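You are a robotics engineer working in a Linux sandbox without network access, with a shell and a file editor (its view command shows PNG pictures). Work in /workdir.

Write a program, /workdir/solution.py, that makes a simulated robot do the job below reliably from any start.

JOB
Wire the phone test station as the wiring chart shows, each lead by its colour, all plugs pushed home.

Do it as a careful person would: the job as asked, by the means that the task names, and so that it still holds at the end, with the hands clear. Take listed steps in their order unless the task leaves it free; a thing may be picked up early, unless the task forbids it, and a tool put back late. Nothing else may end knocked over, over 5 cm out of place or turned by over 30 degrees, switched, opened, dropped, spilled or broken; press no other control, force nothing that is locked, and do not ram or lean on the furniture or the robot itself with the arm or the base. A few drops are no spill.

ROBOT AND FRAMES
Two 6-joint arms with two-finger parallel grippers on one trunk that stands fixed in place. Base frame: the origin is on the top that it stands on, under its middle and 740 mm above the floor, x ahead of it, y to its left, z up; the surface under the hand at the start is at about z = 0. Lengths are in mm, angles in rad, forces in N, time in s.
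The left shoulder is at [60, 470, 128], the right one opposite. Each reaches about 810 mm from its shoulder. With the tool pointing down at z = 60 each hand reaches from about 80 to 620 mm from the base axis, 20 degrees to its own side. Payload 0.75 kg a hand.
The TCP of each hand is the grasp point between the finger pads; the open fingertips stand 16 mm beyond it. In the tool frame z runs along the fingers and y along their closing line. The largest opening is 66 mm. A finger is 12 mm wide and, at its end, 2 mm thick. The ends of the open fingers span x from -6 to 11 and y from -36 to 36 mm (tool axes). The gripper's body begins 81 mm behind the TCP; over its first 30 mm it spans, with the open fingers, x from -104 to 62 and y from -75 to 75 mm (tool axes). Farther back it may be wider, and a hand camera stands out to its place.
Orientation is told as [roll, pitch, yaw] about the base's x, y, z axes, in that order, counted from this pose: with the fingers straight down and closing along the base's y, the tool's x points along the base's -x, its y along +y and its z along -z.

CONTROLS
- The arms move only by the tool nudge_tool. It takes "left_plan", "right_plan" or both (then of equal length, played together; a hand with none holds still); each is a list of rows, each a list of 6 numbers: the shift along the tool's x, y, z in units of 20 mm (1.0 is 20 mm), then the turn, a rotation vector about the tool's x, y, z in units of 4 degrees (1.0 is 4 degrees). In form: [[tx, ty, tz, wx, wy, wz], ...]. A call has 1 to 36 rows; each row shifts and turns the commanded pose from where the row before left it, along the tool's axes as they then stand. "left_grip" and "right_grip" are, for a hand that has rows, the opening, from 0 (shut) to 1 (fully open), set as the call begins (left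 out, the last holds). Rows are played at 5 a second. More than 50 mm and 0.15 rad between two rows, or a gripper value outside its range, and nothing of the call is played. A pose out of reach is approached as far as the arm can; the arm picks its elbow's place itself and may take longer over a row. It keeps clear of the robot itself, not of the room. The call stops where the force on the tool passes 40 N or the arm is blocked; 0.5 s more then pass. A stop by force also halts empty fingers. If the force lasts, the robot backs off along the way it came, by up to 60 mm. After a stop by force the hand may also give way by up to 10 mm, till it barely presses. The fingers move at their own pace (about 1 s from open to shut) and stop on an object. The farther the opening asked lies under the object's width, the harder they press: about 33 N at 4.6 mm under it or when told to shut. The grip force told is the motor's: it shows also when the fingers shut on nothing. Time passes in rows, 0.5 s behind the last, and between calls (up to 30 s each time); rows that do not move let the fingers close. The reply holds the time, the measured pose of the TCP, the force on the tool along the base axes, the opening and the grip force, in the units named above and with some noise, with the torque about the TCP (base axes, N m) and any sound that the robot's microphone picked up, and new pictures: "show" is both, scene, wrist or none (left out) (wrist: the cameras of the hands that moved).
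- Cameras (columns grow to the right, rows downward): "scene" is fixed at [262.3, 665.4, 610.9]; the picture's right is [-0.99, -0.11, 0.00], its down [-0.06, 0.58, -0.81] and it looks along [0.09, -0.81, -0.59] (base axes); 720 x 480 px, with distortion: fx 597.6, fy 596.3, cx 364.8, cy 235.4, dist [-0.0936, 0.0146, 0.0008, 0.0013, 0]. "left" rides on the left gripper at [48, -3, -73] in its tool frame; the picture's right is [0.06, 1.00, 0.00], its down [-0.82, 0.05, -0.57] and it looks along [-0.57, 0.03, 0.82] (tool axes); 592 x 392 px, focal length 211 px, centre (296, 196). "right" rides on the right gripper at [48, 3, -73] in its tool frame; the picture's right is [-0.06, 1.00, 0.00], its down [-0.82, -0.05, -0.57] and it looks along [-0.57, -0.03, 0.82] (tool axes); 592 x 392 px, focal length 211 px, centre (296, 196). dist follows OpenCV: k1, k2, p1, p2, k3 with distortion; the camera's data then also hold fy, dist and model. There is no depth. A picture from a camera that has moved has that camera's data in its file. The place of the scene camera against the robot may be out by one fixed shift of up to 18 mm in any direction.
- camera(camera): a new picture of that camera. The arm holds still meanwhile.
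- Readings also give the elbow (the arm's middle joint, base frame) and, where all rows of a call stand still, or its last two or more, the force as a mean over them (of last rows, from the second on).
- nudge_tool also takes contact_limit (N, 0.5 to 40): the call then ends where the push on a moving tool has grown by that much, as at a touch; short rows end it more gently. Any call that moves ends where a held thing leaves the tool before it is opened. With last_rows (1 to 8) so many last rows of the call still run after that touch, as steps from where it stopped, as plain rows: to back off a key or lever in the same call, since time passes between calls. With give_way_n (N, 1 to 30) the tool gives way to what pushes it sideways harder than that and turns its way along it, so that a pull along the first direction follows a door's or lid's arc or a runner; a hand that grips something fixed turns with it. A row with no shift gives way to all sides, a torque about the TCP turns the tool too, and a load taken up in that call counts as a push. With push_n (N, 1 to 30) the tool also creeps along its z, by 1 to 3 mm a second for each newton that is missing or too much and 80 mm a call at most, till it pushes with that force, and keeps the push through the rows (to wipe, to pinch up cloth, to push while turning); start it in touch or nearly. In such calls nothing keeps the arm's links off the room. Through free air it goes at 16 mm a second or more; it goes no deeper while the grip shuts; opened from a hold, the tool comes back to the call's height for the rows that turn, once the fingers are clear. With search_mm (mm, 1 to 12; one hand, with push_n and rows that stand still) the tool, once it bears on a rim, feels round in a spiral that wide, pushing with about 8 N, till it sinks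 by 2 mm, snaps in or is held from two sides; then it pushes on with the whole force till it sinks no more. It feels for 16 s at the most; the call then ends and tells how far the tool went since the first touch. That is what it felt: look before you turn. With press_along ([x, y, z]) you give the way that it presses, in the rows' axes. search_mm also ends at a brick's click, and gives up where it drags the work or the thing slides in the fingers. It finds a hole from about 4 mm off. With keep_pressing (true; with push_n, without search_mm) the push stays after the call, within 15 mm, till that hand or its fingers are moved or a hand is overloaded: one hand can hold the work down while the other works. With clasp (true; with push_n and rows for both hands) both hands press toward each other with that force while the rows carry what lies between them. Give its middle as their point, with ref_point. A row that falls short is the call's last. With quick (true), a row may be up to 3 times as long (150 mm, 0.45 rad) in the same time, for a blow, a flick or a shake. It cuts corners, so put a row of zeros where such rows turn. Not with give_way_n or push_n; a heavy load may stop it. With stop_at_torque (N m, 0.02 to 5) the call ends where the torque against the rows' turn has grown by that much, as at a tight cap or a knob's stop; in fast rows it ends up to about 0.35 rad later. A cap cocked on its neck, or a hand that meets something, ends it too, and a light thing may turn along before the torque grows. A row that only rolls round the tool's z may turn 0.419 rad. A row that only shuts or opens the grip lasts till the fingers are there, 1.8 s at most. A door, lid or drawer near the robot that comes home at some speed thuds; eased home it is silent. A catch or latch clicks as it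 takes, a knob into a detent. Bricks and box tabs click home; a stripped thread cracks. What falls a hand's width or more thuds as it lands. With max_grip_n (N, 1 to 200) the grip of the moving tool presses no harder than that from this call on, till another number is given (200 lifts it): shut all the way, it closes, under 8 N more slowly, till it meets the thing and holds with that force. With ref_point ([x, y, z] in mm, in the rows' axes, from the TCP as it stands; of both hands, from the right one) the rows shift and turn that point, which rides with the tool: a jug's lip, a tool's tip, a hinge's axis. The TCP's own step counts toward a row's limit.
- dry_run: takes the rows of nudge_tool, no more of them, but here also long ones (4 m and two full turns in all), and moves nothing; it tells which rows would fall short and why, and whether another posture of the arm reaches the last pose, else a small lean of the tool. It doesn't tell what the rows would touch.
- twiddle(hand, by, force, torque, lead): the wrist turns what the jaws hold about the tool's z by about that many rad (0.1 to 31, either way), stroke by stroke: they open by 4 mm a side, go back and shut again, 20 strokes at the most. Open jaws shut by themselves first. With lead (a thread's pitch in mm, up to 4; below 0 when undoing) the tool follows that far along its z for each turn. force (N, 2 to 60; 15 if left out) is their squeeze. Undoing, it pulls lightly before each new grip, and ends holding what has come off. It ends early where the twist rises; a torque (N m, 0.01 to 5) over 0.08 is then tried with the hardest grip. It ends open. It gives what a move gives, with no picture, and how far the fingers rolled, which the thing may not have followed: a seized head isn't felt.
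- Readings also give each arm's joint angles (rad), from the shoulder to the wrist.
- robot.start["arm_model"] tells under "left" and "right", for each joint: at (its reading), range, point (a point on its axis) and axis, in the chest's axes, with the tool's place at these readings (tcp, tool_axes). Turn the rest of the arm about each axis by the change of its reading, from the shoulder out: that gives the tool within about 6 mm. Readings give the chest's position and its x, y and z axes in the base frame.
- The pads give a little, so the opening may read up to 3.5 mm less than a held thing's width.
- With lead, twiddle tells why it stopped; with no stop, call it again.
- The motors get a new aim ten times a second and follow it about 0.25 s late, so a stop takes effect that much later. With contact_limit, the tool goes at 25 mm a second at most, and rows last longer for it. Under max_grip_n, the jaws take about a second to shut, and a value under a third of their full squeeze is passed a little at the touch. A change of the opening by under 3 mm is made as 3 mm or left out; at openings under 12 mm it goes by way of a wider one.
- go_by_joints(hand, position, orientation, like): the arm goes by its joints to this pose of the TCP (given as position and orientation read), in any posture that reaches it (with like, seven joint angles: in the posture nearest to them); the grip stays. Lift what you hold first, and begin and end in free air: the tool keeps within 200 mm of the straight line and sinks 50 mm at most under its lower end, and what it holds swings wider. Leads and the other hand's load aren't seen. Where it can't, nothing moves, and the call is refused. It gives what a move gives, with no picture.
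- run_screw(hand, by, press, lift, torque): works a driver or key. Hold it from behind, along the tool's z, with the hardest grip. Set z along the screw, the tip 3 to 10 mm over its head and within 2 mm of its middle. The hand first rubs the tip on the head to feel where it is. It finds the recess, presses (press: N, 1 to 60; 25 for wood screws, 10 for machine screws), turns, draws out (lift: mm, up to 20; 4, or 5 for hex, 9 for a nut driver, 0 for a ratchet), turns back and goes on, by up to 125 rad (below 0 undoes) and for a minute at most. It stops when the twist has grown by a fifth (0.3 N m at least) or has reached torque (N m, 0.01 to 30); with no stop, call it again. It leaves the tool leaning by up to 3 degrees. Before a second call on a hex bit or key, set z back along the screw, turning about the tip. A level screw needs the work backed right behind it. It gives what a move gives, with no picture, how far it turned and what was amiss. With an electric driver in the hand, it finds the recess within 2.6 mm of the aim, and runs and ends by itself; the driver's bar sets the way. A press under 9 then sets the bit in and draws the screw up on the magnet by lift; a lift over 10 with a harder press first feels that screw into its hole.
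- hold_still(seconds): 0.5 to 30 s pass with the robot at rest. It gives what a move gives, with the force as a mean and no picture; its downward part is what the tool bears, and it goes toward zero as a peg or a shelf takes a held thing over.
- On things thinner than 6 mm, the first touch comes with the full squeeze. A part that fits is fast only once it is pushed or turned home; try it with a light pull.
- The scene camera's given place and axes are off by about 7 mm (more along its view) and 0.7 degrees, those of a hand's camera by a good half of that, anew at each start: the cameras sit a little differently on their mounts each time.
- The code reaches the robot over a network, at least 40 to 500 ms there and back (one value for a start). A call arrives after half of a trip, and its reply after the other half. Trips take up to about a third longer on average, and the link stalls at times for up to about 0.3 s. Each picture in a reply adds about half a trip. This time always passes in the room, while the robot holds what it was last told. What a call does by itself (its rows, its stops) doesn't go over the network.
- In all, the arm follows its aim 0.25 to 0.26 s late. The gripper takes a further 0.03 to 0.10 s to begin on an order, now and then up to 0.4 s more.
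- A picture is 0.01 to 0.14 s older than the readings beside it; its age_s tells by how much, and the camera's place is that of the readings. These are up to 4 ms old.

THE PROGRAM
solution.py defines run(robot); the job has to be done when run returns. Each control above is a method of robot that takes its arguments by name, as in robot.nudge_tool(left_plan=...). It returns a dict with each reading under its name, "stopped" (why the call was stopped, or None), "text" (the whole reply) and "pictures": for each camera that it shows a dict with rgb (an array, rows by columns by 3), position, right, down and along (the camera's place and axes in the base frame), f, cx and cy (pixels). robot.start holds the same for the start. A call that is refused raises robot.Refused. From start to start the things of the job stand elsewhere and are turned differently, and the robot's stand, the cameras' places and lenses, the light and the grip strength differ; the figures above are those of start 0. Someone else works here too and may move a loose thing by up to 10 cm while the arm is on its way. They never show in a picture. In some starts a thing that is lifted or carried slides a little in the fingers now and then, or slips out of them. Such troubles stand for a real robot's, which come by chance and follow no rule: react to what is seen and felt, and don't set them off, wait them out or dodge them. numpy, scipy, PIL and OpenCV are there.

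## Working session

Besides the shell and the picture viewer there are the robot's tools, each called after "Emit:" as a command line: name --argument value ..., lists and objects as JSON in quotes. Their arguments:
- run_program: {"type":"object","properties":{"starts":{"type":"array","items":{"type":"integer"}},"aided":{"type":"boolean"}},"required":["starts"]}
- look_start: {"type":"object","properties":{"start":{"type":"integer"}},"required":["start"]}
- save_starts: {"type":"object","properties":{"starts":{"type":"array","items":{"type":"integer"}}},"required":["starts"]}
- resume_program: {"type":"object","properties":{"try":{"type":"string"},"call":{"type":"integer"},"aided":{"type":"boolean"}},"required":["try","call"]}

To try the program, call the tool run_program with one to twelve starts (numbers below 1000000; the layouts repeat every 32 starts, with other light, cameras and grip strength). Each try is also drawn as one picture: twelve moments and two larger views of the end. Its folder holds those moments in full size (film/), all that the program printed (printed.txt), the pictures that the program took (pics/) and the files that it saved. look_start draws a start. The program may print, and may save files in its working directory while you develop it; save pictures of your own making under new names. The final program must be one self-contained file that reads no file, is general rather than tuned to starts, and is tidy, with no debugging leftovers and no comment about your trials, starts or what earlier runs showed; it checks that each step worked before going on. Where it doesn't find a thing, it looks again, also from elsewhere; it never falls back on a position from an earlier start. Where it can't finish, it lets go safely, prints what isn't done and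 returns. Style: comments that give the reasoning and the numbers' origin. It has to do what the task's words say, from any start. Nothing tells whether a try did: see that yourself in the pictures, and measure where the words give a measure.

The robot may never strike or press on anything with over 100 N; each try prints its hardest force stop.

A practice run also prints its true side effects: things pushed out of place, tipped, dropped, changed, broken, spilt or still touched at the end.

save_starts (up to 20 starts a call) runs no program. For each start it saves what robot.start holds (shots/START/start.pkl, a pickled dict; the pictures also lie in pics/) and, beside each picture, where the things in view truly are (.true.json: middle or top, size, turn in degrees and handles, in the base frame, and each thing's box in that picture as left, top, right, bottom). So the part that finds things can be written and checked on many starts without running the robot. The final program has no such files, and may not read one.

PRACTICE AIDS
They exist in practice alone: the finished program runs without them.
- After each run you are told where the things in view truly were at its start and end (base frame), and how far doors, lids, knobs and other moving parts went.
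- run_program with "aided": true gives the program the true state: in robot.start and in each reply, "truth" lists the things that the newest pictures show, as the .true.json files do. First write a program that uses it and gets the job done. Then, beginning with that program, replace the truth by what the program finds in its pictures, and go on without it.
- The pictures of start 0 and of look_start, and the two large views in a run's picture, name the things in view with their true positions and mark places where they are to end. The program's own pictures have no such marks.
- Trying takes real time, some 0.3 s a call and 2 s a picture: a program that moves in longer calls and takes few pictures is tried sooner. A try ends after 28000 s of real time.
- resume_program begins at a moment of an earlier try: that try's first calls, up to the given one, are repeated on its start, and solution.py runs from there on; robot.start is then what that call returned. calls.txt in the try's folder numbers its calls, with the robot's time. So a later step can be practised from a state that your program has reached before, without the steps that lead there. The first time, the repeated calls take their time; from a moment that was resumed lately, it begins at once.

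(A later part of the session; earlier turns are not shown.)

```bash
cd /workdir && cat src/e_plugs.py
```

```text
# ---------------------------------------------------------------- plugs and cables

RELIEF, CABLE = 10.0, 3.5       # the strain relief's length and the cable's thickness


class Kind:
    """A size of plug. Its frame: the middle of the body's front, x along the nose, z up."""

    def __init__(self, name, length, width, height, nose, nose_size):
        self.name, self.length, self.width, self.height, self.nose = name, length, width, height, nose
        self.low, self.high = np.array([-length, -width / 2, -height / 2]), np.array([0, width / 2, height / 2])
        # Corner points of the body, less its rounding, and of the strain relief.
        ring = np.array([[0, np.cos(a), np.sin(a)] for a in np.arange(12) * np.pi / 6])
        self.parts = [np.vstack([lattice(*zip(self.low + cut, self.high - cut)) for cut in 0.8 * (1 - np.eye(3))]),
                      np.vstack([3.25 * ring - length * X, 2.25 * ring - (length + RELIEF) * X])]
        self.nose_corners = lattice((0, nose), *[(-half, half) for half in np.array(nose_size) / 2])

    def edges(self, colour):
        """The body's edges and those of the strain relief, which tapers from 6.5 to 4.5 mm."""
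        parts = [box_edges(self.low, self.high, 1.2, colour, (8, 6, 2))]
        for back, radius in ((3, 2.95), (5, 2.75), (7, 2.55), (9, 2.35)):
            spot = (-self.length - back, 0, 0)
            parts += [edge(spot, spot, a, b, radius, colour, 1) for a in (Y, -Y) for b in (Z, -Z)]
        return np.vstack(parts)


WIDE, NARROW = Kind("wide", 24, 16.5, 9, 9, (12, 4.5)), Kind("narrow", 23, 12, 8, 7, (8.3, 2.6))
LEADS = {"yellow": YELLOW, "black": DARK, "red": RED, "blue": BLUE}
PLUG_EDGES = {(colour, kind): kind.edges(LEADS[colour]) for colour in LEADS for kind in (WIDE, NARROW)}


class Plug:
    def __init__(self, colour, kind, pose, merit=1.0):
        self.colour, self.kind, self.pose, self.merit = colour, kind, pose, merit

    @property
    def middle(self):
        return apply(self.pose, (-self.kind.length / 2, 0, 0))

    @property
    def heading(self):
        return np.arctan2(self.pose[1, 0], self.pose[0, 0])

    @property
    def foot(self):
        """A level frame under the body's front."""
        depth = np.abs(self.pose[2, 1:3]) @ self.kind.high[1:]
        return frame(about_z(self.heading), (*self.pose[:2, 3], self.middle[2] - depth))

    @property
    def level(self):
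        """The axes of its foot, in its own axes."""
        return self.pose[:3, :3].T @ about_z(self.heading)

    @property
    def pitch(self):
        """By how much its tail is raised."""
        return -np.arcsin(self.pose[2, 0])

    def lying(self, pitch, roll):
        """The plug on the same spot of the bench, as its cable may hold it: tail raised, and rolled."""
        axes = about_z(self.heading) @ turn(Y * pitch) @ turn(X * roll)
        lowest = (np.vstack([self.kind.nose_corners, self.kind.parts[0]]) @ axes[2]).min()
        return self.at(frame(axes, (*(self.middle + axes[:, 0] * self.kind.length / 2)[:2], -lowest)))

    def at(self, pose, merit=1.0):
        return Plug(self.colour, self.kind, pose, merit)

    def outline(self, view, pose):
        """The outline at this pose in the camera's frame, less what the plug itself covers."""
        edges, kind = PLUG_EDGES[self.colour, self.kind], self.kind
        rows, points, pixels, normals = view.outline(edges, pose)
        eye = invert(pose)[:3, 3]
        beyond = points + 60 * (points - eye) / np.linalg.norm(points - eye, axis=1)[:, None]
        relief = edges[rows, 9] > 2
        clear = np.where(relief, ~hidden(beyond, eye, kind.low - 0.8, kind.high + 0.8),
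                         ~hidden(beyond, eye, np.array([-kind.length - 40, -3.6, -3.6]),
                                 np.array([-kind.length, 3.6, 3.6])))
        return points[clear], pixels[clear], normals[clear]


def likeness(rgb, colour):
    """From 0 to 1, how much each pixel has a lead's colour."""
    red, green, blue = np.moveaxis(rgb, -1, 0)
    top = rgb.max(-1)
    if colour == "black":
        return np.clip((0.68 - top) / 0.3, 0, 1) * np.clip(2 - 5 * (top - rgb.min(-1)) / (top + 0.15), 0, 1)
    lead = {"yellow": np.minimum(red, green) - blue, "red": red - np.maximum(green, blue),
            "blue": blue - np.maximum(red, green)}[colour]
    return np.clip((lead / (top + 0.15) - 0.08) / 0.27, 0, 1)


def disc(size):
    return cv2.getStructuringElement(cv2.MORPH_ELLIPSE, (size, size))


class Sight:
    """What a picture shows of the leads, given the camera's pose."""

    def __init__(self, view, camera, devices):
        self.view, self.camera, self.into = view, camera, invert(camera)
        self.like = {colour: np.float32(likeness(view.rgb, colour)) for colour in LEADS}
        rays = np.c_[(lattice(*(np.arange(0, n, 2) for n in view.size)) - view.centre) / view.f,
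                     np.ones(view.size.prod() // 4)] @ camera[:3, :3].T
        bench = rays[:, 2] < -0.1
        ground = camera[:3, 3] + rays * (camera[2, 3] / np.maximum(-rays[:, 2], 0.1))[:, None]
        for name, pose in devices.items():
            bench &= ~hidden(apply(invert(pose), ground), apply(invert(pose), camera[:3, 3]),
                             DEVICES[name].low * [1, 1, 0] - 3, DEVICES[name].high + 3)
        self.bench = view.free * np.kron(bench.reshape(view.size // 2).T, np.ones((2, 2), np.float32))
        # Shadows and the mat are dark too, but broader than any plug.
        black = self.like["black"] - cv2.morphologyEx(self.like["black"] * self.bench, cv2.MORPH_OPEN, np.ones((41, 41)))
        self.slim = {colour: like * self.bench for colour, like in {**self.like, "black": black}.items()}
        self.leads = {**self.slim, "black": 2 * self.slim["black"] - 1}

    def pixels(self, points):
        return self.view.project(apply(self.into, points))

    def read(self, image, points):
        return self.view.sample(self.pixels(points), image)

    def foreign(self, colour):
        """Where other leads lie on the bench."""
        others = np.max([like for other, like in self.leads.items() if other != colour], 0)
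        return np.uint8((others > 0.5) & (others > self.like[colour]))

    def past_others(self, colour):
        """The picture less what other leads cover, with their blurred rims."""
        return self.view.without(cv2.dilate(cv2.morphologyEx(self.foreign(colour), cv2.MORPH_OPEN, disc(3)), disc(3)))

    def slide(self, view, plug, shifts):
        """Slides the outline by these shifts in the plug's axes, to where it best parts the
        lead's colour from the rest."""
        local, like = self.into @ plug.pose, self.like[plug.colour]
        points, _, normals = plug.outline(view, local)
        pixels = view.project(apply(local, points + shifts[:, None]))
        step = max(1.3, 1.5 * view.f / max(local[2, 3], 20)) * normals
        contrast = (view.sample(pixels - step, like) - view.sample(pixels + step, like)) * view.sees(pixels)
        score = contrast.sum(1) / max(len(points), 1)
        return plug.at(plug.pose @ shifted(np.eye(4), shifts[score.argmax()]), score.max())

    def fit(self, view, plug, doubt, reaches=(3, 2, 2), first=None):
        """Fits a plug's pose to its edges, beginning at `first`. The rows of `doubt` are the
        ways in which it may be off, in its own axes. The merit is the share of edges that fit."""
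        known, start = np.linalg.inv(doubt.T @ doubt), self.into @ plug.pose
        change = np.zeros(6) if first is None else gap(np.eye(4), invert(plug.pose) @ first.pose)
        for reach in reaches:
            points, pixels, normals = plug.outline(view, start @ moved(np.eye(4), change))
            visible = view.sees(pixels)
            if visible.sum() < 6:
                return plug.at(plug.pose, 0.0)
            targets, found = view.find_edges(pixels, normals, np.tile(LEADS[plug.colour], (len(points), 1)), reach, 0.04)
            for scale in (reach, reach / 2):
                now = start @ moved(np.eye(4), change)
                off, slope = view.misfit(apply(now, points), targets, normals)
                slope = slope @ now[:3, :3]
                slope = np.c_[slope, np.cross(points, slope)]
                weights = found * robust(off, scale) / 0.6 ** 2
                change = change - np.linalg.solve(known + slope.T * weights @ slope, known @ change + slope.T * weights @ off)
        return plug.at(plug.pose @ moved(np.eye(4), change), np.sum(found & (np.abs(off) < 0.9)) / visible.sum())

    def judge(self, view, plug):
        """From 0 to 1: colour inside the outline, none outside it, and a cable that leaves at the back."""
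        local, like = self.into @ plug.pose, self.like[plug.colour]
        points, pixels, normals = plug.outline(view, local)
        step = max(1.3, 1.2 * view.f / max(local[2, 3], 20)) * normals
        seen = view.sees(pixels + step)
        if len(seen) == 0 or seen.mean() < 0.35 or self.view.sees(pixels + step).mean() < 0.55:
            return plug.at(plug.pose, 0.0)
        contrast = (view.sample(pixels - step, like) - view.sample(pixels + step, like))[seen].mean()
        fan = np.radians(np.arange(-40, 41, 8))[:, None, None]
        cable = (-plug.kind.length - RELIEF, 0, -1.5) + np.array([3, 7, 11, 15])[:, None] * (np.sin(fan) * Y - np.cos(fan) * X)
        cable = view.project(apply(local, cable @ turn(X * -np.arctan2(*plug.pose[2, 1:3])).T))
        tail = np.where(view.sees(cable), view.sample(cable, like), 0.5).mean(1).max()
        return plug.at(plug.pose, contrast * (0.6 + 0.4 * min(1.0, tail / 0.6)) * (1 + plug.merit) / 2
                       * min(1.0, 0.65 + 0.5 * seen.mean()))

    def find(self, colour, sought=None):
        """The plugs of one colour that lie on the bench within 300 mm of the camera, best first.
        If no other kind than `sought` is to be expected, it is also looked for on its side."""
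        view = self.past_others(colour)
        eye, steps = self.camera[:3, 3], np.arange(-270, 270, 1.5)
        grid = lattice(eye[0] + steps, eye[1] + steps, [6]).reshape(len(steps), -1, 3)
        near = np.linalg.norm(grid - eye, axis=-1) < 300
        flat = np.float32(self.read(self.slim[colour], grid) * near)
        covered = self.read(self.view.free - view.free, grid)
        flat = np.maximum(flat, np.minimum(cv2.morphologyEx(flat, cv2.MORPH_CLOSE, disc(9)), covered))
        # A body fills a 7 mm square, which no cable does, but not much of a 45 mm square.
        thick = cv2.GaussianBlur(cv2.erode(flat, np.ones((5, 5))), (0, 0), 3) - cv2.blur(flat, (31, 31)) * 0.6
        peaks = np.argwhere((thick > 0.05) & (thick >= cv2.dilate(thick, np.ones((15, 15)))))
        shifts, doubt = lattice(np.arange(-8, 8.1, 2), np.arange(-4.5, 4.6, 1.5), [0]), np.diag([5, 5, 0.3, 0.03, 0.02, 0.3])
        plugs = []
        self.dbg = flat, thick, peaks  # DEV
        for i, j in sorted(peaks, key=lambda peak: -thick[tuple(peak)])[:12]:
            trials = []
            for kind, roll in [(WIDE, 0), (NARROW, 0)] + [(sought, np.pi / 2)] * (sought is not None):
                plug = Plug(colour, kind, along(kind.length / 2)).lying(0, roll)
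                slid = [self.slide(view, plug.at(frame(about_z(heading), (*grid[i, j, :2], 0)) @ plug.pose), shifts @ plug.level.T)
                        for heading in np.radians(np.arange(0, 360, 10))]
                best = int(np.argmax([plug.merit for plug in slid]))
                opposite = max((slid[(best + k) % 36] for k in (17, 18, 19)), key=lambda plug: plug.merit)
                fits = [self.judge(view, self.fit(view, one, doubt @ np.kron(np.eye(2), plug.level.T))) for one in (slid[best], opposite)]
                trials.append(max(fits, key=lambda plug: plug.merit))
                trials[-1].merit -= 0.05 * roll
            # Where another lead hides one side, the picture doesn't tell the kind, and both are kept.
            plugs += [plug for plug in trials if plug.merit > max(trial.merit for trial in trials) - 0.1]
        return sorted(plugs, key=lambda plug: -plug.merit)

    def track(self, plug, reach, height, tilt=0.04):
        """Finds a plug again within `reach` of where it was seen; `height` and `tilt` are the doubts in those."""
        view, steps = self.past_others(plug.colour), np.arange(-reach, reach + 0.1, 1.0)
        slid = self.slide(view, plug, lattice(steps, steps, [0]) @ plug.level.T)
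        doubt = np.diag([3, 3, height, tilt * 1.3, tilt * 0.7, 0.08]) @ np.kron(np.eye(2), plug.level.T)
        return self.judge(view, self.fit(view, slid, doubt, (4, 3, 2, 2)))

    def from_behind(self, plug):
        """Finds a plug again in a slanting view, which also shows whether it lies flat."""
        best = self.track(plug, 14, 0.3)
        if best.merit < 0.7 and plug.foot[2, 3] < 20:
            tilted = max((self.track(plug.lying(pitch, roll), 14, 0.3, 0.15)
                          for pitch in (0, 0.25, 0.5) for roll in (0, -0.7, 0.7, np.pi / 2)), key=lambda plug: plug.merit)
            if tilted.merit > best.merit + 0.15:
                return tilted
        return best

    def in_socket(self, plug):
        """Finds a plug that is home at this pose, or stands out from there by up to its nose's length.
        A tug from the side may have left it some 10 degrees askew."""
        view, shifts = self.past_others(plug.colour), lattice(np.arange(-plug.kind.nose - 1, 1.1, 0.5), (-1, 0, 1), [0])
        slid = max((self.slide(view, plug.at(plug.pose @ frame(about_z(yaw), (0, 0, 0))), shifts)
                    for yaw in np.linspace(-0.2, 0.2, 5)), key=lambda plug: plug.merit)
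        return self.judge(view, self.fit(view, slid, np.diag([2, 1, 0.2, 0.02, 0.02, 0.05])))

    def share(self, plug):
        """How much of the place of a plug's top has its colour, as far as other leads leave it bare."""
        kind, view = plug.kind, self.past_others(plug.colour)
        top = lattice(np.arange(-kind.length, -3), np.arange(2, kind.width - 1) - kind.width / 2, [kind.height / 2])
        pixels = self.pixels(apply(plug.pose, top))
        seen = view.sees(pixels)
        return view.sample(pixels, self.like[plug.colour])[seen].mean() if seen.mean() > 0.3 else None

    def between_pads(self, plug):
        """Fits a held plug, first by its silhouette and then by its edges. The pads let it shift
        along them and pitch, and its stiff cable may have lifted its tail by 20 degrees."""
        local, kind = self.into @ plug.pose, plug.kind
        corner = np.int32(self.view.project(apply(local, (-14, 0, 0)))) - 50
        window = np.s_[corner[1]:corner[1] + 100, corner[0]:corner[0] + 100]
        # Black shows only against the bench.
        view = self.past_others(plug.colour).without(1 - self.bench if plug.colour == "black" else 0 * self.bench)
        evidence = ((2 * self.like[plug.colour] - 1) * view.free)[window]
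        # The cable goes on where the strain relief ends, so a stripe as wide as it tells nothing.
        stripe = self.view.project(apply(local, lattice((-14, -45), (-2, 2), [0]))) - corner
        cv2.fillConvexPoly(evidence, cv2.convexHull(np.int32(np.round(stripe))), 0)
        evidence = cv2.resize(evidence, None, fx=4, fy=4)
        # The picture tells only the shift across the line of sight. It is shared out between
        # x and z by how unsure each is, about 2 and 1 mm.
        across = np.cross(apply(invert(plug.pose), self.camera[:3, 3]) + 10 * X, Y)
        across /= np.linalg.norm(across)
        shift = across * [4, 0, 1]
        ways = np.array([np.r_[shift / (shift @ across), 0, 0, 0], np.r_[0, 0, -4, 0, 1, 0] * 0.07])

        def score(change, dark_nose):
            shape = np.zeros(evidence.shape, np.uint8)
            for part, mark in zip([kind.nose_corners, *kind.parts], (2, 1, 1)):
                pixels = self.view.project(apply(local @ moved(np.eye(4), change), part)) - corner
                cv2.fillConvexPoly(shape, cv2.convexHull(np.int32(np.round(4 * pixels + 1.5))), mark)
            total = evidence[shape == 1].sum() + dark_nose * np.maximum(evidence[shape == 2], 0).sum()
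            return total / 16 - 2 * np.sum((change[[0, 2, 4]] / [2, 1.2, 0.2]) ** 2)

        doubt, fits = np.vstack([ways, np.diag([0.05, 0.4, 0.05, 0.01, 0.001, 0.015])]), []
        # The metal nose is bright or dark with what it mirrors, so it may pass for black.
        for dark_nose in {False, plug.colour == "black"}:
            best = max(lattice(np.arange(-7, 7.1), np.arange(-7, 9)) @ ways, key=lambda change: score(change, dark_nose))
            for step in (0.4, 0.15):
                best = max(best + lattice(*[np.arange(-2, 3) * step] * 2) @ ways, key=lambda change: score(change, dark_nose))
            fits.append(self.fit(view, plug.at(plug.pose @ moved(np.eye(4), best)), doubt, (2, 2)))
        return max(fits[::-1], key=lambda plug: plug.merit)

    def trail(self, plug, count=40):
        """Follows the plug's cable over the bench in steps of 4 mm, as far as it shows."""
        own = np.where(self.bench > 0, np.maximum(self.like[plug.colour], 0.4 * self.foreign(plug.colour)), 0.4)
        own = cv2.GaussianBlur(np.float32(own), (0, 0), 1.2)
        paths = np.array([[[*apply(plug.pose, (2 - plug.kind.length - RELIEF, 0, 0))[:2], 2.5]]])
        headings, totals, bends = np.array([plug.heading + np.pi]), np.zeros(1), np.linspace(-0.3, 0.3, 7)
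        for _ in range(count):
            headings = (headings[:, None] + bends).ravel()
            paths = np.repeat(paths, len(bends), 0)
            ends = paths[:, -1] + 4 * np.c_[np.cos(headings), np.sin(headings), 0 * headings]
            totals = (totals[:, None] - 4 * bends ** 2).ravel() + self.read(own, ends)
            order = np.argsort(-totals)
            # Of paths that have come to the same place and heading, only the best goes on.
            _, firsts = np.unique(np.round(np.c_[ends[:, :2] / 0.7, headings / 0.1])[order], axis=0, return_index=True)
            best = order[np.sort(firsts)[:120]]
            paths, headings, totals = np.concatenate([paths, ends[:, None]], 1)[best], headings[best], totals[best]
        lost = np.flatnonzero(np.convolve(self.read(own, paths[0]) < 0.25, np.ones(2), "valid") > 1)
        return paths[0][:max(2, lost[0])] if len(lost) else paths[0]

    def cable_near(self, spot, colour, reach):
        """A frame on the bench, moved up to `reach` sideways and turned onto the nearest cable of this colour; or None."""
        streak = cv2.GaussianBlur(self.slim[colour], (0, 0), 1.2)
        line = lattice(np.arange(-10, 10.1, 2), [0], [CABLE / 2])
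        ways = lattice(np.arange(-reach, reach + 0.1, 0.5), np.linspace(-0.6, 0.6, 13))
        spots = [spot @ frame(about_z(yaw), (0, aside, 0)) for aside, yaw in ways]
        shares = self.read(streak, np.array([apply(one, line) for one in spots])).mean(1)
        best = np.argmax(shares - np.abs(ways) @ (0.005, 0.1))
        return spots[best] if shares[best] > 0.6 else None

    def crossings(self, upper, lower):
        """The spots where one lead lies on another, and so cuts the other's streak in two."""
        strongest = np.max([*self.slim.values(), 0.6 + 0 * self.bench], 0)
        streaks = {colour: np.uint8(slim >= strongest) for colour, slim in self.slim.items()}
        # What keeps close to the coloured leads may be their shadow, unless it is darker than shadows get.
        shade = cv2.dilate(np.max([streaks[colour] for colour in LEADS if colour != "black"], 0), disc(15))
        shade[self.view.rgb.max(-1) < 0.3] = 0

        def parted(colour, streak):
            count, pieces, sizes, _ = cv2.connectedComponentsWithStats(streak)
            clear = (self.slim[colour] > 0.85) & (shade * (colour == "black") == 0) & (pieces > 0)
            return pieces, sizes[:, 4], np.bincount(pieces[clear], minlength=count) > 30

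        # A plug hides what merely lies beside it, so only the cable counts.
        blobs, sizes, sure = parted(upper, streaks[upper] & 1 - cv2.dilate(cv2.erode(streaks[upper], disc(9)), disc(17)))
        cable = (sure & (sizes > 60))[blobs]
        pieces, sizes, sure = parted(lower, streaks[lower])
        distances = {k: cv2.distanceTransform(np.uint8(pieces != k), cv2.DIST_L2, 3) for k in range(1, len(sizes)) if sizes[k] > 25}
        spots = []
        for one, other in itertools.combinations(distances, 2):
            if sure[one] or sure[other]:
                span = np.where(cable, np.maximum(distances[one], distances[other]), np.inf)
                pixel = np.unravel_index(span.argmin(), span.shape)[::-1]
                ray = self.camera[:3, :3] @ np.r_[(pixel - self.view.centre) / self.view.f, 1]
                way = ray * (CABLE - self.camera[2, 3]) / ray[2]
                if span.min() < 13 and np.linalg.norm(way) < 260:
                    spots.append(self.camera[:3, 3] + way)
        return spots

    def clutter(self, plug=None, trail=None):
        """Where the picture shows any lead, less this plug and the first stretch of its cable."""
        if plug is None:
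            return np.float32(np.max(list(self.leads.values()), 0) > 0.5)
        kind, own = plug.kind, np.zeros(self.bench.shape, np.uint8)
        for front, back, half in ((kind.nose + 1.5, 0, kind.width / 2), (1.5, -kind.length - 1.5, kind.width / 2 + 1.5),
                                  (0, -kind.length - RELIEF - 2, 5)):
            corners = apply(plug.pose, lattice((front, back), (-half, half), (-kind.height / 2, kind.height / 2)))
            cv2.fillConvexPoly(own, cv2.convexHull(np.int32(np.round(self.pixels(corners)))), 1)
        for start, end, depth in zip(trail, trail[1:], apply(self.into, trail)[:, 2]):
            ends = np.int32(np.round(self.pixels(np.array([start, end]))))
            cv2.line(own, *map(tuple, ends.tolist()), 1, int(2 * CABLE * self.view.f / max(depth, 40)) + 1)
        foreign = self.foreign(plug.colour)
        if plug.colour != "black":
            # The plug's own nose and shadow are dark, but they don't reach on beyond it as a black cable does.
            black = np.uint8(self.leads["black"] > 0.5)
            count, labels = cv2.connectedComponents(black)
            stray = np.bincount(labels[(own == 0) & (black > 0)], minlength=count) < 40
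            foreign[stray[labels] & (black > 0)] = 0
        return np.float32((foreign > 0) | (self.leads[plug.colour] > 0.5) & (own == 0))
```

```bash
cd /workdir && sed -n 1,370p src/h_job.py
```

```text
# ---------------------------------------------------------------- the job

# The wiring chart: each lead's wide and narrow end.
WIRING = {"yellow": ("computer READER", "battery reader LINK"),
          "black": ("computer PHONE", "pink phone"),
          "red": ("meter OUT", "green phone"),
          "blue": ("charger POWER", "meter IN")}
NEIGHBOURS = [("black", "yellow"), ("yellow", "blue"), ("blue", "red")]     # as the leads lie, from the left


class Grip:
    """How a hand takes a lead. `place` is where the fingertips meet the bench, in the frame of
    the plug's foot: beside the body, or else beside the cable."""

    def __init__(self, hand, lean, kind, place=None):
        self.hand, self.lean, self.on_body = hand, lean, place is None
        self.place = along(-10) if self.on_body else place
        self.width = kind.width if self.on_body else CABLE
        self.opening = self.width + 12
        self.slant = 0.0        # how far the hand comes from behind, for each mm that it comes down
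        self.shut = None        # the opening once the fingers have hold
        self.shallow = False    # whether they stood on something, and have hold of the plug's top only

    def pose(self, plug, height=0.0):
        """The tool's pose with the fingertips this high over the plug's foot."""
        axes = tool_axes(0, self.lean)
        tips = np.array([TIP_NEAR, TIP_FAR]) * [1, 0, 1] @ axes.T
        # The near corner is 4 mm behind the middle of the tip's edge.
        origin = -4 - self.slant * max(height - 12, 0) - tips[0, 0], 0, height - tips[:, 2].min()
        return plug.foot @ self.place @ frame(axes, origin)


def trail_places(plug, trail):
    """Frames along the cable that face the plug, in the frame of its foot."""
    points = apply(invert(plug.foot), trail) * [1, 1, 0]
    return [frame(about_z(np.arctan2(*(ahead - behind)[1::-1])), point)
            for ahead, point, behind in zip(points, points[1:], points[2:])]


class Job(Rig):
    def __init__(self, robot):
        super().__init__(robot)
        self.seen = {}          # (colour, kind): the plug as last seen lying on the bench
        self.mirages = []       # things that were taken for plugs, and weren't
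        self.home = {}          # socket: the colour of the plug that is in it
        self.held = None        # the plug that the busy hand has, in the tool's frame
        self.chance = np.random.default_rng(0)      # so that a second search looks from other places

    def mouth(self, socket):
        return self.world.station @ socket.place

    # ------------------------------------------------------------ finding a plug

    def remember(self, sight, colour):
        """Notes the loose plugs of this colour, and those of leads that haven't been seen whole yet."""
        eye = sight.camera[:3, 3]
        for lead in WIRING:
            seated = [apply(self.mouth(socket), (-12, 0, 0)) for socket in self.home if self.home[socket] == lead]
            if lead != colour and (seated or (lead, WIDE) in self.seen and (lead, NARROW) in self.seen):
                continue
            loose = [SOCKETS[name].kind for name in WIRING[lead] if SOCKETS[name] not in self.home]
            for plug in sight.find(lead, loose[0] if len(loose) == 1 else None)[::-1]:
                ray = (plug.middle - eye) / np.linalg.norm(plug.middle - eye)
                note("      saw", lead, plug.kind.name, plug.middle[:2].round(), round(np.degrees(plug.heading)), round(plug.merit, 2)) if plug.merit > 0.3 else 0
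                if plug.merit > 0.42 and all(np.linalg.norm(np.cross(spot - eye, ray)) > 14 for spot in seated) \
                        and all(other.colour != lead or np.linalg.norm(other.middle - plug.middle) > 12 for other in self.mirages):
                    self.seen[lead, plug.kind] = plug

    def nearer_first(self, spot, favourite=None):
        return sorted(self.hands, key=lambda hand: (hand is not favourite, -spot[1] * hand.sign - 40 * (hand is self.busy)))

    def locate(self, colour, socket, near=None):
        """Looks down on the plug: where it was last seen, or else all over the bench from `near` outward.
        With no such hint it begins at the lead's other plug, or before the socket."""
        key = colour, socket.kind
        if near is None:
            others = [plug.middle for plug in self.seen.values() if plug.colour == colour]
            near = others[0] if others else self.mouth(socket)[:3, 3] - 110 * X
        spots = lattice(np.arange(self.world.state[0] - 60, 70, -120), self.world.state[1] + np.arange(-400, 351, 125), [0])
        spots = sorted(spots + np.r_[self.chance.uniform(-25, 25, 2), 0], key=lambda spot: np.linalg.norm((spot - near) * [1.5, 1, 0]))
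        spots.insert(0, near)
        for _ in range(len(spots) + 6):
            hint = self.seen.pop(key, None)
            if hint is None and not spots:
                break
            spot = spots.pop(0) if hint is None else hint.middle
            grip = hint and self.direct_grip(hint, socket)
            sight = self.look_down(spot, self.nearer_first(spot, grip and grip.hand))
            if sight:
                note("   look", self.robot.n, self.busy.side, spot[:2].round(), self.world.fit)
                self.remember(sight, colour)
                if key in self.seen and np.linalg.norm((self.seen[key].middle - spot) * [0.6, 1, 0]) < 35:
                    return sight, self.seen.pop(key)
        return None, None

    # ------------------------------------------------------------ choosing a grip

    def can_hold(self, grip, plug, heights=(0, 55)):
        """Whether the hand can come down on the lead; under a phone's edge it has to come at a slant."""
        for grip.slant in (0.0, 0.7):
            if all(self.clear(grip.pose(plug, height), grip.opening) for height in np.linspace(*heights, 5)):
                return all(self.posture(grip.hand, grip.pose(plug, height)) is not None for height in heights) \
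                    and not any(self.brushes(grip, plug, self.mouth(socket)) for socket in self.home)
        return False

    def brushes(self, grip, plug, mouth):
        """Whether the fingers, which widen upward, would meet another plug that is home in this
        mouth, or the stiff first stretch of its cable."""
        if not 15 < np.linalg.norm(mouth[:3, 3] - plug.pose[:3, 3]) < 250:
            return False
        points = apply(mouth, np.vstack([lattice((-2, -12, -24), (-8, 8), [0]), lattice((-33, -42, -50), [0], [-2])]))
        x, y, z = np.vstack([apply(invert(grip.pose(plug, height)), points) for height in (0, 12, 24, 36)]).T
        up = TIP_NEAR[2] - z
        return np.any((up > -4) & (-2 - 0.33 * up < x) & (x < 14 + 0.25 * up) & (np.abs(y) < grip.opening / 2 + 4 + 0.47 * up))

    def direct_grip(self, plug, socket):
        """A grip with which one hand can both pick the plug up and push it in. At these leans
        the fingers stay clear of the device's front, and the camera sees the socket."""
        seated = plug.at(self.mouth(socket))
        for hand in sorted(self.hands, key=lambda hand: -seated.middle[1] * hand.sign):
            for lean in (0.5, 0.6, 0.7, 0.38, 0.25):
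                grip = Grip(hand, lean, plug.kind)
                if self.can_hold(grip, plug) and self.can_hold(copy.copy(grip), seated, (0, 40)):
                    return grip
        return None

    def crossed(self, sight, clutter, place, back, front, half):
        """About how many mm2 of other cables lie on or hang over a rectangle of the bench.
        Plugged leads sag from the sockets' height to the bench within some 150 mm."""
        top = np.interp(self.world.state[0] - place[0, 3], (50, 170), (42, 10))
        spots = lattice(np.arange(back, front + 0.1), np.arange(-half, half + 0.1), np.arange(2, top, 4))
        return np.mean(sight.read(clutter, apply(place, spots))) * (front - back) * 2 * half

    def shifting_grip(self, sight, clutter, plug, trail, toward, shun):
        """The grip that other cables hinder least. `shun` are places that failed. One on the cable
        is the last resort, as it twists the lead."""
        options = []
        for place in [None] + trail_places(plug, trail)[1:]:
            grip = Grip(None, 0, plug.kind, place)
            spot = plug.foot @ grip.place
            if not grip.on_body and sight.cable_near(spot, plug.colour, 2) is None:
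                continue
            cost = self.crossed(sight, clutter, spot, -8, 9, grip.opening / 2 + 1.5) \
                + 0.2 * self.crossed(sight, clutter, spot, -14, 14, grip.opening / 2 + 7) \
                + 0.1 * np.linalg.norm(grip.place[:2, 3]) + 80 * sum(np.linalg.norm(spot[:2, 3] - old) < 14 for old in shun)
            options.append((cost + (0 if grip.on_body else 110), place))
        hands = sorted(self.hands, key=lambda hand: -(plug.middle[1] + toward / 2) * hand.sign)
        for cost, place in sorted(options, key=lambda option: option[0]):
            for hand in hands:
                for lean in (0.3, 0.1, 0.5, -0.1, -0.35, -0.6) if place is None else (0.05, 0.25, -0.15, 0.45):
                    grip = Grip(hand, lean, plug.kind, place)
                    if self.can_hold(grip, plug):
                        note("   shift grip", hand.side, lean, grip.place[:2, 3].round(), round(cost, 1), len(trail))
                        return grip
        raise Setback("no hand can take the lead where it lies")

    def free_spot(self, sight, grip, plug, socket, zone):
        """Where to lay the plug down, clear of cables, so that it can be taken to its socket.
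        If this hand can reach that far, its y is within `zone`."""
        mouth = self.mouth(socket)[:3, 3]
        spots = lattice(mouth[0] - np.arange(70, 260, 15), self.world.state[1] + np.arange(-435, 406, 15), (0, -0.4, 0.4, -0.8, 0.8))
        costs = (np.linalg.norm(spots[:, :2] - plug.pose[:2, 3], axis=1) + 50 * np.abs(spots[:, 2])
                 + np.linalg.norm(spots[:, :2] - (mouth - 110 * X)[:2], axis=1)) / 2
        short = np.maximum(zone[0] - spots[:, 1], spots[:, 1] - zone[1])
        costs += 2 * np.clip(short + 30, 0, 30) + 1e4 * (short > 0)
        for other in (SOCKETS[name] for name in WIRING[plug.colour] if name != socket.name):
            apart = spots[:, :2] - self.mouth(other)[:2, 3]
            if other in self.home:
                # The cable is 380 mm long, and needs some of that to bend.
                costs += 1e6 * (np.linalg.norm(apart, axis=1) > 250)
            else:
                # Before that socket the lead's other end is going to hang.
                costs += 150 * (np.abs(apart[:, 1]) < 45)
        # The lead's other plug is dragged about a little as this one is moved.
        for other in self.seen.values():
            if other.colour == plug.colour and other.kind is not plug.kind:
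                costs += 4 * np.maximum(60 - np.linalg.norm(spots[:, :2] - other.middle[:2], axis=1), 0)
        spots, costs = spots[costs < 1e6], costs[costs < 1e6]
        places = [plug.at(frame(about_z(heading), (x, y, plug.kind.height / 2))) for x, y, heading in spots]

        def best(costs):
            stopgap = None
            for k in np.argsort(costs):
                if stopgap and costs[k] > 1e4 and zone[0] <= stopgap.pose[1, 3] <= zone[1]:
                    break
                if self.can_hold(copy.copy(grip), places[k]):
                    # The plug won't come to rest quite where it is put.
                    if all(self.direct_grip(places[k].at(shifted(places[k].pose, Y * aside)), socket) for aside in (-15, 15)):
                        return places[k]
                    stopgap = stopgap or places[k]
            if stopgap is None:
                raise Setback("there is no room to lay the plug down")
            return stopgap

        spot = best(costs)
        if np.linalg.norm(spot.middle - plug.middle) > 60 and not self.held:
            sight = self.look_down(spot.middle, [grip.hand]) or sight
        area = lattice(np.arange(-54, 22, 3), np.arange(-33, 34, 3), [5])
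        weights = np.minimum(1, np.exp((14 - np.hypot(area[:, 1], np.maximum(np.abs(area[:, 0] + 12) - 14, 0))) / 8))
        points = np.array([apply(place.pose, area * [1, 1, 0]) for place in places])
        doubt = np.where(np.linalg.norm(points - sight.camera[:3, 3], axis=-1) < 290,
                         0.15 * (1 - sight.read(sight.bench, points)), 0.15)
        return best(costs + 10 * (sight.read(sight.clutter(), points) + doubt) @ weights)

    # ------------------------------------------------------------ picking up and laying down

    def straddle_plug(self, grip, plug):
        """Brings the open fingers low over a plug's body. Gives the plug as it is seen from there."""
        hand = grip.hand
        before = plug  # DEV
        plug = self.look(hand).from_behind(plug)
        note("   hover", self.robot.n, round(plug.merit, 2), gap(before.pose, plug.pose) * [1, 1, 1, 57, 57, 57], self.world.fit)
        if plug.merit < 0.3:
            raise Setback("the plug isn't where it was")
        if plug.pitch > 0.15:
            # The hand leans less, so that the plug sits in it as a level one would.
            upright = Grip(hand, max(grip.lean - plug.pitch, min(grip.lean, 0)), plug.kind)
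            if self.can_hold(upright, plug):
                grip.lean, grip.slant = upright.lean, upright.slant

        # The fingers go down shut and open low, which pushes aside the cables that hang nearby.
        self.go(hand, *[grip.pose(plug, 52)] * 4, grip=2)
        self.go(hand, grip.pose(plug, 17), pace=12)
        self.check_way(hand)
        hand.play([hand.aim] * 3, grip=grip.opening, show="wrist")
        self.check_way(hand)
        before = plug  # DEV
        plug = self.look(hand).track(plug, 6, 1.0)
        note("   close", self.robot.n, round(plug.merit, 2), gap(before.pose, plug.pose) * [1, 1, 1, 57, 57, 57])
        if plug.merit < 0.25:
            raise Setback("the plug isn't between the fingers")
        return plug

    def straddle_cable(self, grip, plug):
        """Brings the open fingers over the cable. The camera looks along the plane between them,
        so it tells how far aside the cable is, however high that hangs."""
        for _ in range(4):
            old = plug.foot @ grip.place
            spot = self.look(grip.hand).cable_near(old, plug.colour, 40)
            if spot is None:
                break
            note("   cable", self.robot.n, gap(old, spot) * [1, 1, 1, 57, 57, 57])
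            grip.place = invert(plug.foot) @ spot
            if not self.can_hold(grip, plug):
                break
            self.go(grip.hand, *[grip.pose(plug, 55)] * 4, grip=grip.opening, show="wrist")
            if np.linalg.norm(gap(old, spot)[:2]) < 4:
                return
        raise Setback("the cable isn't where it was")

    def take(self, grip, plug):
        """Shuts the fingers on a lead that lies on the bench or hangs in a socket."""
        hand = grip.hand
        self.travel(hand, grip.pose(plug, 55), pace=40, grip=66, show="wrist")
        if grip.on_body:
            plug = self.straddle_plug(grip, plug)
        else:
            self.straddle_cable(grip, plug)
        self.settle(hand, grip.pose(plug, 12 if grip.on_body else 7), 2.0, pace=12)

        # The fingertips are set on the bench, so that they reach as far down the sides as they can;
        # but lightly, or they couldn't slide shut.
        goal, lying = grip.pose(plug), plug.foot[2, 3] < 20
        self.go(hand, grip.pose(plug, -0.5), pace=6, free=False)
        for _ in range(4 * lying):
            high = self.world.tool(hand)[2, 3] - goal[2, 3]
            note("   down", gap(goal, self.world.tool(hand))[:3], hand.force)
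            if hand.force[2] > 2.5 or high < -1.5:
                break
            hand.play([shifted(hand.aim, -Z * np.clip(high, 0.7, 2))] * 3)
        if hand.force[2] > 8:
            hand.play([hand.pressing(hand.aim, hand.force * (1 - 5 / hand.force[2]))] * 3)
        hand.play([hand.aim] * 5, grip=0)
        note("   shut", self.robot.n, hand.opening, gap(goal, self.world.tool(hand))[:3], hand.force)
        if grip.on_body and hand.opening < 1:
            self.mirages.append(plug)
        # The opening tells a plug, even one that is tilted or on its side, from a cable, and from a plug with one beside it.
        low, high = (plug.kind.height - 2, plug.kind.width + 1.5) if grip.on_body else (0.8, CABLE + 0.6)
        if hand.halted or not low < hand.opening < high:
            raise Setback(f"the fingers are {hand.opening} mm apart on a thing {grip.width} mm wide")
        grip.shut = hand.opening
        # The pads centre the plug between them. Along them, it sits as far off as the hand has ended.
        ahead, _, high = plug.foot[:3, :3].T @ gap(goal, self.world.tool(hand))[:3]
        seat = frame(turn(Y * plug.pitch), (-ahead, 0, plug.pose[2, 3] - plug.foot[2, 3] - (max(high, 0) if lying else high)))
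        self.held = plug.at(invert(goal) @ plug.foot @ seat)
        grip.shallow = high > 3.5

    def lift(self, grip, pull):
        """Draws what is held back by `pull`, from under other cables, and lifts it."""
        hand = grip.hand
        here = self.world.tool(hand)
        back, pull = -about_z(heading_of(here))[:, 0], max(pull, 40 * grip.slant)
        while pull > 8 and not self.reaches(hand, 0, shifted(here, pull * back + 10 * Z)):
            pull *= 0.8
        self.go(hand, shifted(here, 4 * Z), shifted(here, pull * back + 12 * Z), shifted(here, pull * back + 55 * Z),
                pace=15, show="wrist" if grip.on_body else "none")
        self.check_grip(grip)
        if grip.on_body:
            self.check_free(grip)

    def swing(self, hand, toward):
        """Carries the held end most of the way to a spot as high up as arm and lead allow. The lead
        then unfolds in the air, and doesn't sweep along the leads that it crosses."""
        here, poses = self.world.tool(hand), []
        tethers = [self.mouth(other)[:3, 3] for other in self.home if self.home[other] == self.held.colour]
        for share in (0, 0.4, 0.8):
            spot = here[:2, 3] + share * (toward[:2] - here[:2, 3])
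            for z, lean in lattice(np.arange(240, 100, -20), (0.5, 0.8)):
                pose = frame(tool_axes(heading_of(here) * (1 - share), lean), (*spot, z))
                if all(np.linalg.norm(pose[:3, 3] - tether) < 330 for tether in tethers) \
                        and self.reaches(hand, 0, pose) and self.passable(hand, poses + [pose]):
                    poses.append(pose)
                    break
        note("   swing", *[pose[:3, 3].round() for pose in poses])
        if poses:
            self.go(hand, *poses, pace=25)

    def pull_for(self, sight, clutter, grip, plug):
        """How far to draw a lead back before lifting it: till the nose is out from under other
        cables, but not so far that the fingers drag a plugged lead along and pull it out."""
        kind, spot = plug.kind, plug.foot @ grip.place
        if grip.on_body and self.crossed(sight, clutter, plug.foot, -8, kind.nose, kind.width / 2) < 5:
            return 6
        wanted = np.linalg.norm(grip.place[:2, 3]) + kind.nose + 6
        for pull in np.arange(24, wanted, 6):
            if self.crossed(sight, clutter, spot, 6 - pull, 12 - pull, grip.width / 2 + 6) > 6:
                return pull
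        return wanted

    def check_way(self, hand):
        """In free air the force reads up to 5 N."""
        if np.linalg.norm(hand.force) > 7:
            raise Setback("something is in the fingers' way")

    def check_grip(self, grip):
        if grip.hand.opening < max(0.8, grip.shut - 2.5):
            raise Setback("the plug has slipped out of the fingers")

    def askew(self, grip):
        """Whether the pads fail to lie flat on the plug's sides. They give by some 0.6 mm."""
        return abs(grip.hand.opening + 0.6 - grip.width) > 0.7

    def check_free(self, grip):
        """A cable that has come up between the fingers lies on the plug's top."""
        sight, kind = Sight(self.view(grip.hand), self.world.camera(grip.hand), {}), self.held.kind
        top = lattice(np.arange(2 - kind.length, -1), np.arange(1.5, kind.width - 1) - kind.width / 2, [kind.height / 2])
        top = apply(self.world.tool(grip.hand) @ self.held.pose, top)
        top = top[sight.view.sees(sight.pixels(top))]
        share = np.mean(sight.read(np.float32(sight.foreign(self.held.colour)), top)) if len(top) else 0.0
        note("   free", self.robot.n, len(top), round(share, 2))
        if share > 0.2:
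            raise Setback("another cable lies on the plug")

    def let_go(self, hand, above=None):
        """Opens the fingers, and rises above where they are or above another pose."""
        self.held = None
        hand.play([hand.aim] * 3, grip=min(hand.opening + 12, 66))
        above = self.world.tool(hand) if above is None else above
        self.go(hand, shifted(above, 45 * Z - 10 * above[:3, 2]), pace=15)

    def lay_down(self, grip, spot):
        hand, goal = grip.hand, grip.pose(spot)
        lowest = apply(goal @ self.held.pose, np.vstack([spot.kind.nose_corners, spot.kind.parts[0]]))[:, 2].min()
        goal = shifted(goal, Z * max(-lowest, 0))
        self.travel(hand, shifted(goal, 15 * Z), 85)
        self.check_grip(grip)
        goals = [shifted(goal, Z)]
        if grip.on_body and hand.opening < spot.kind.height + 1.5:
```

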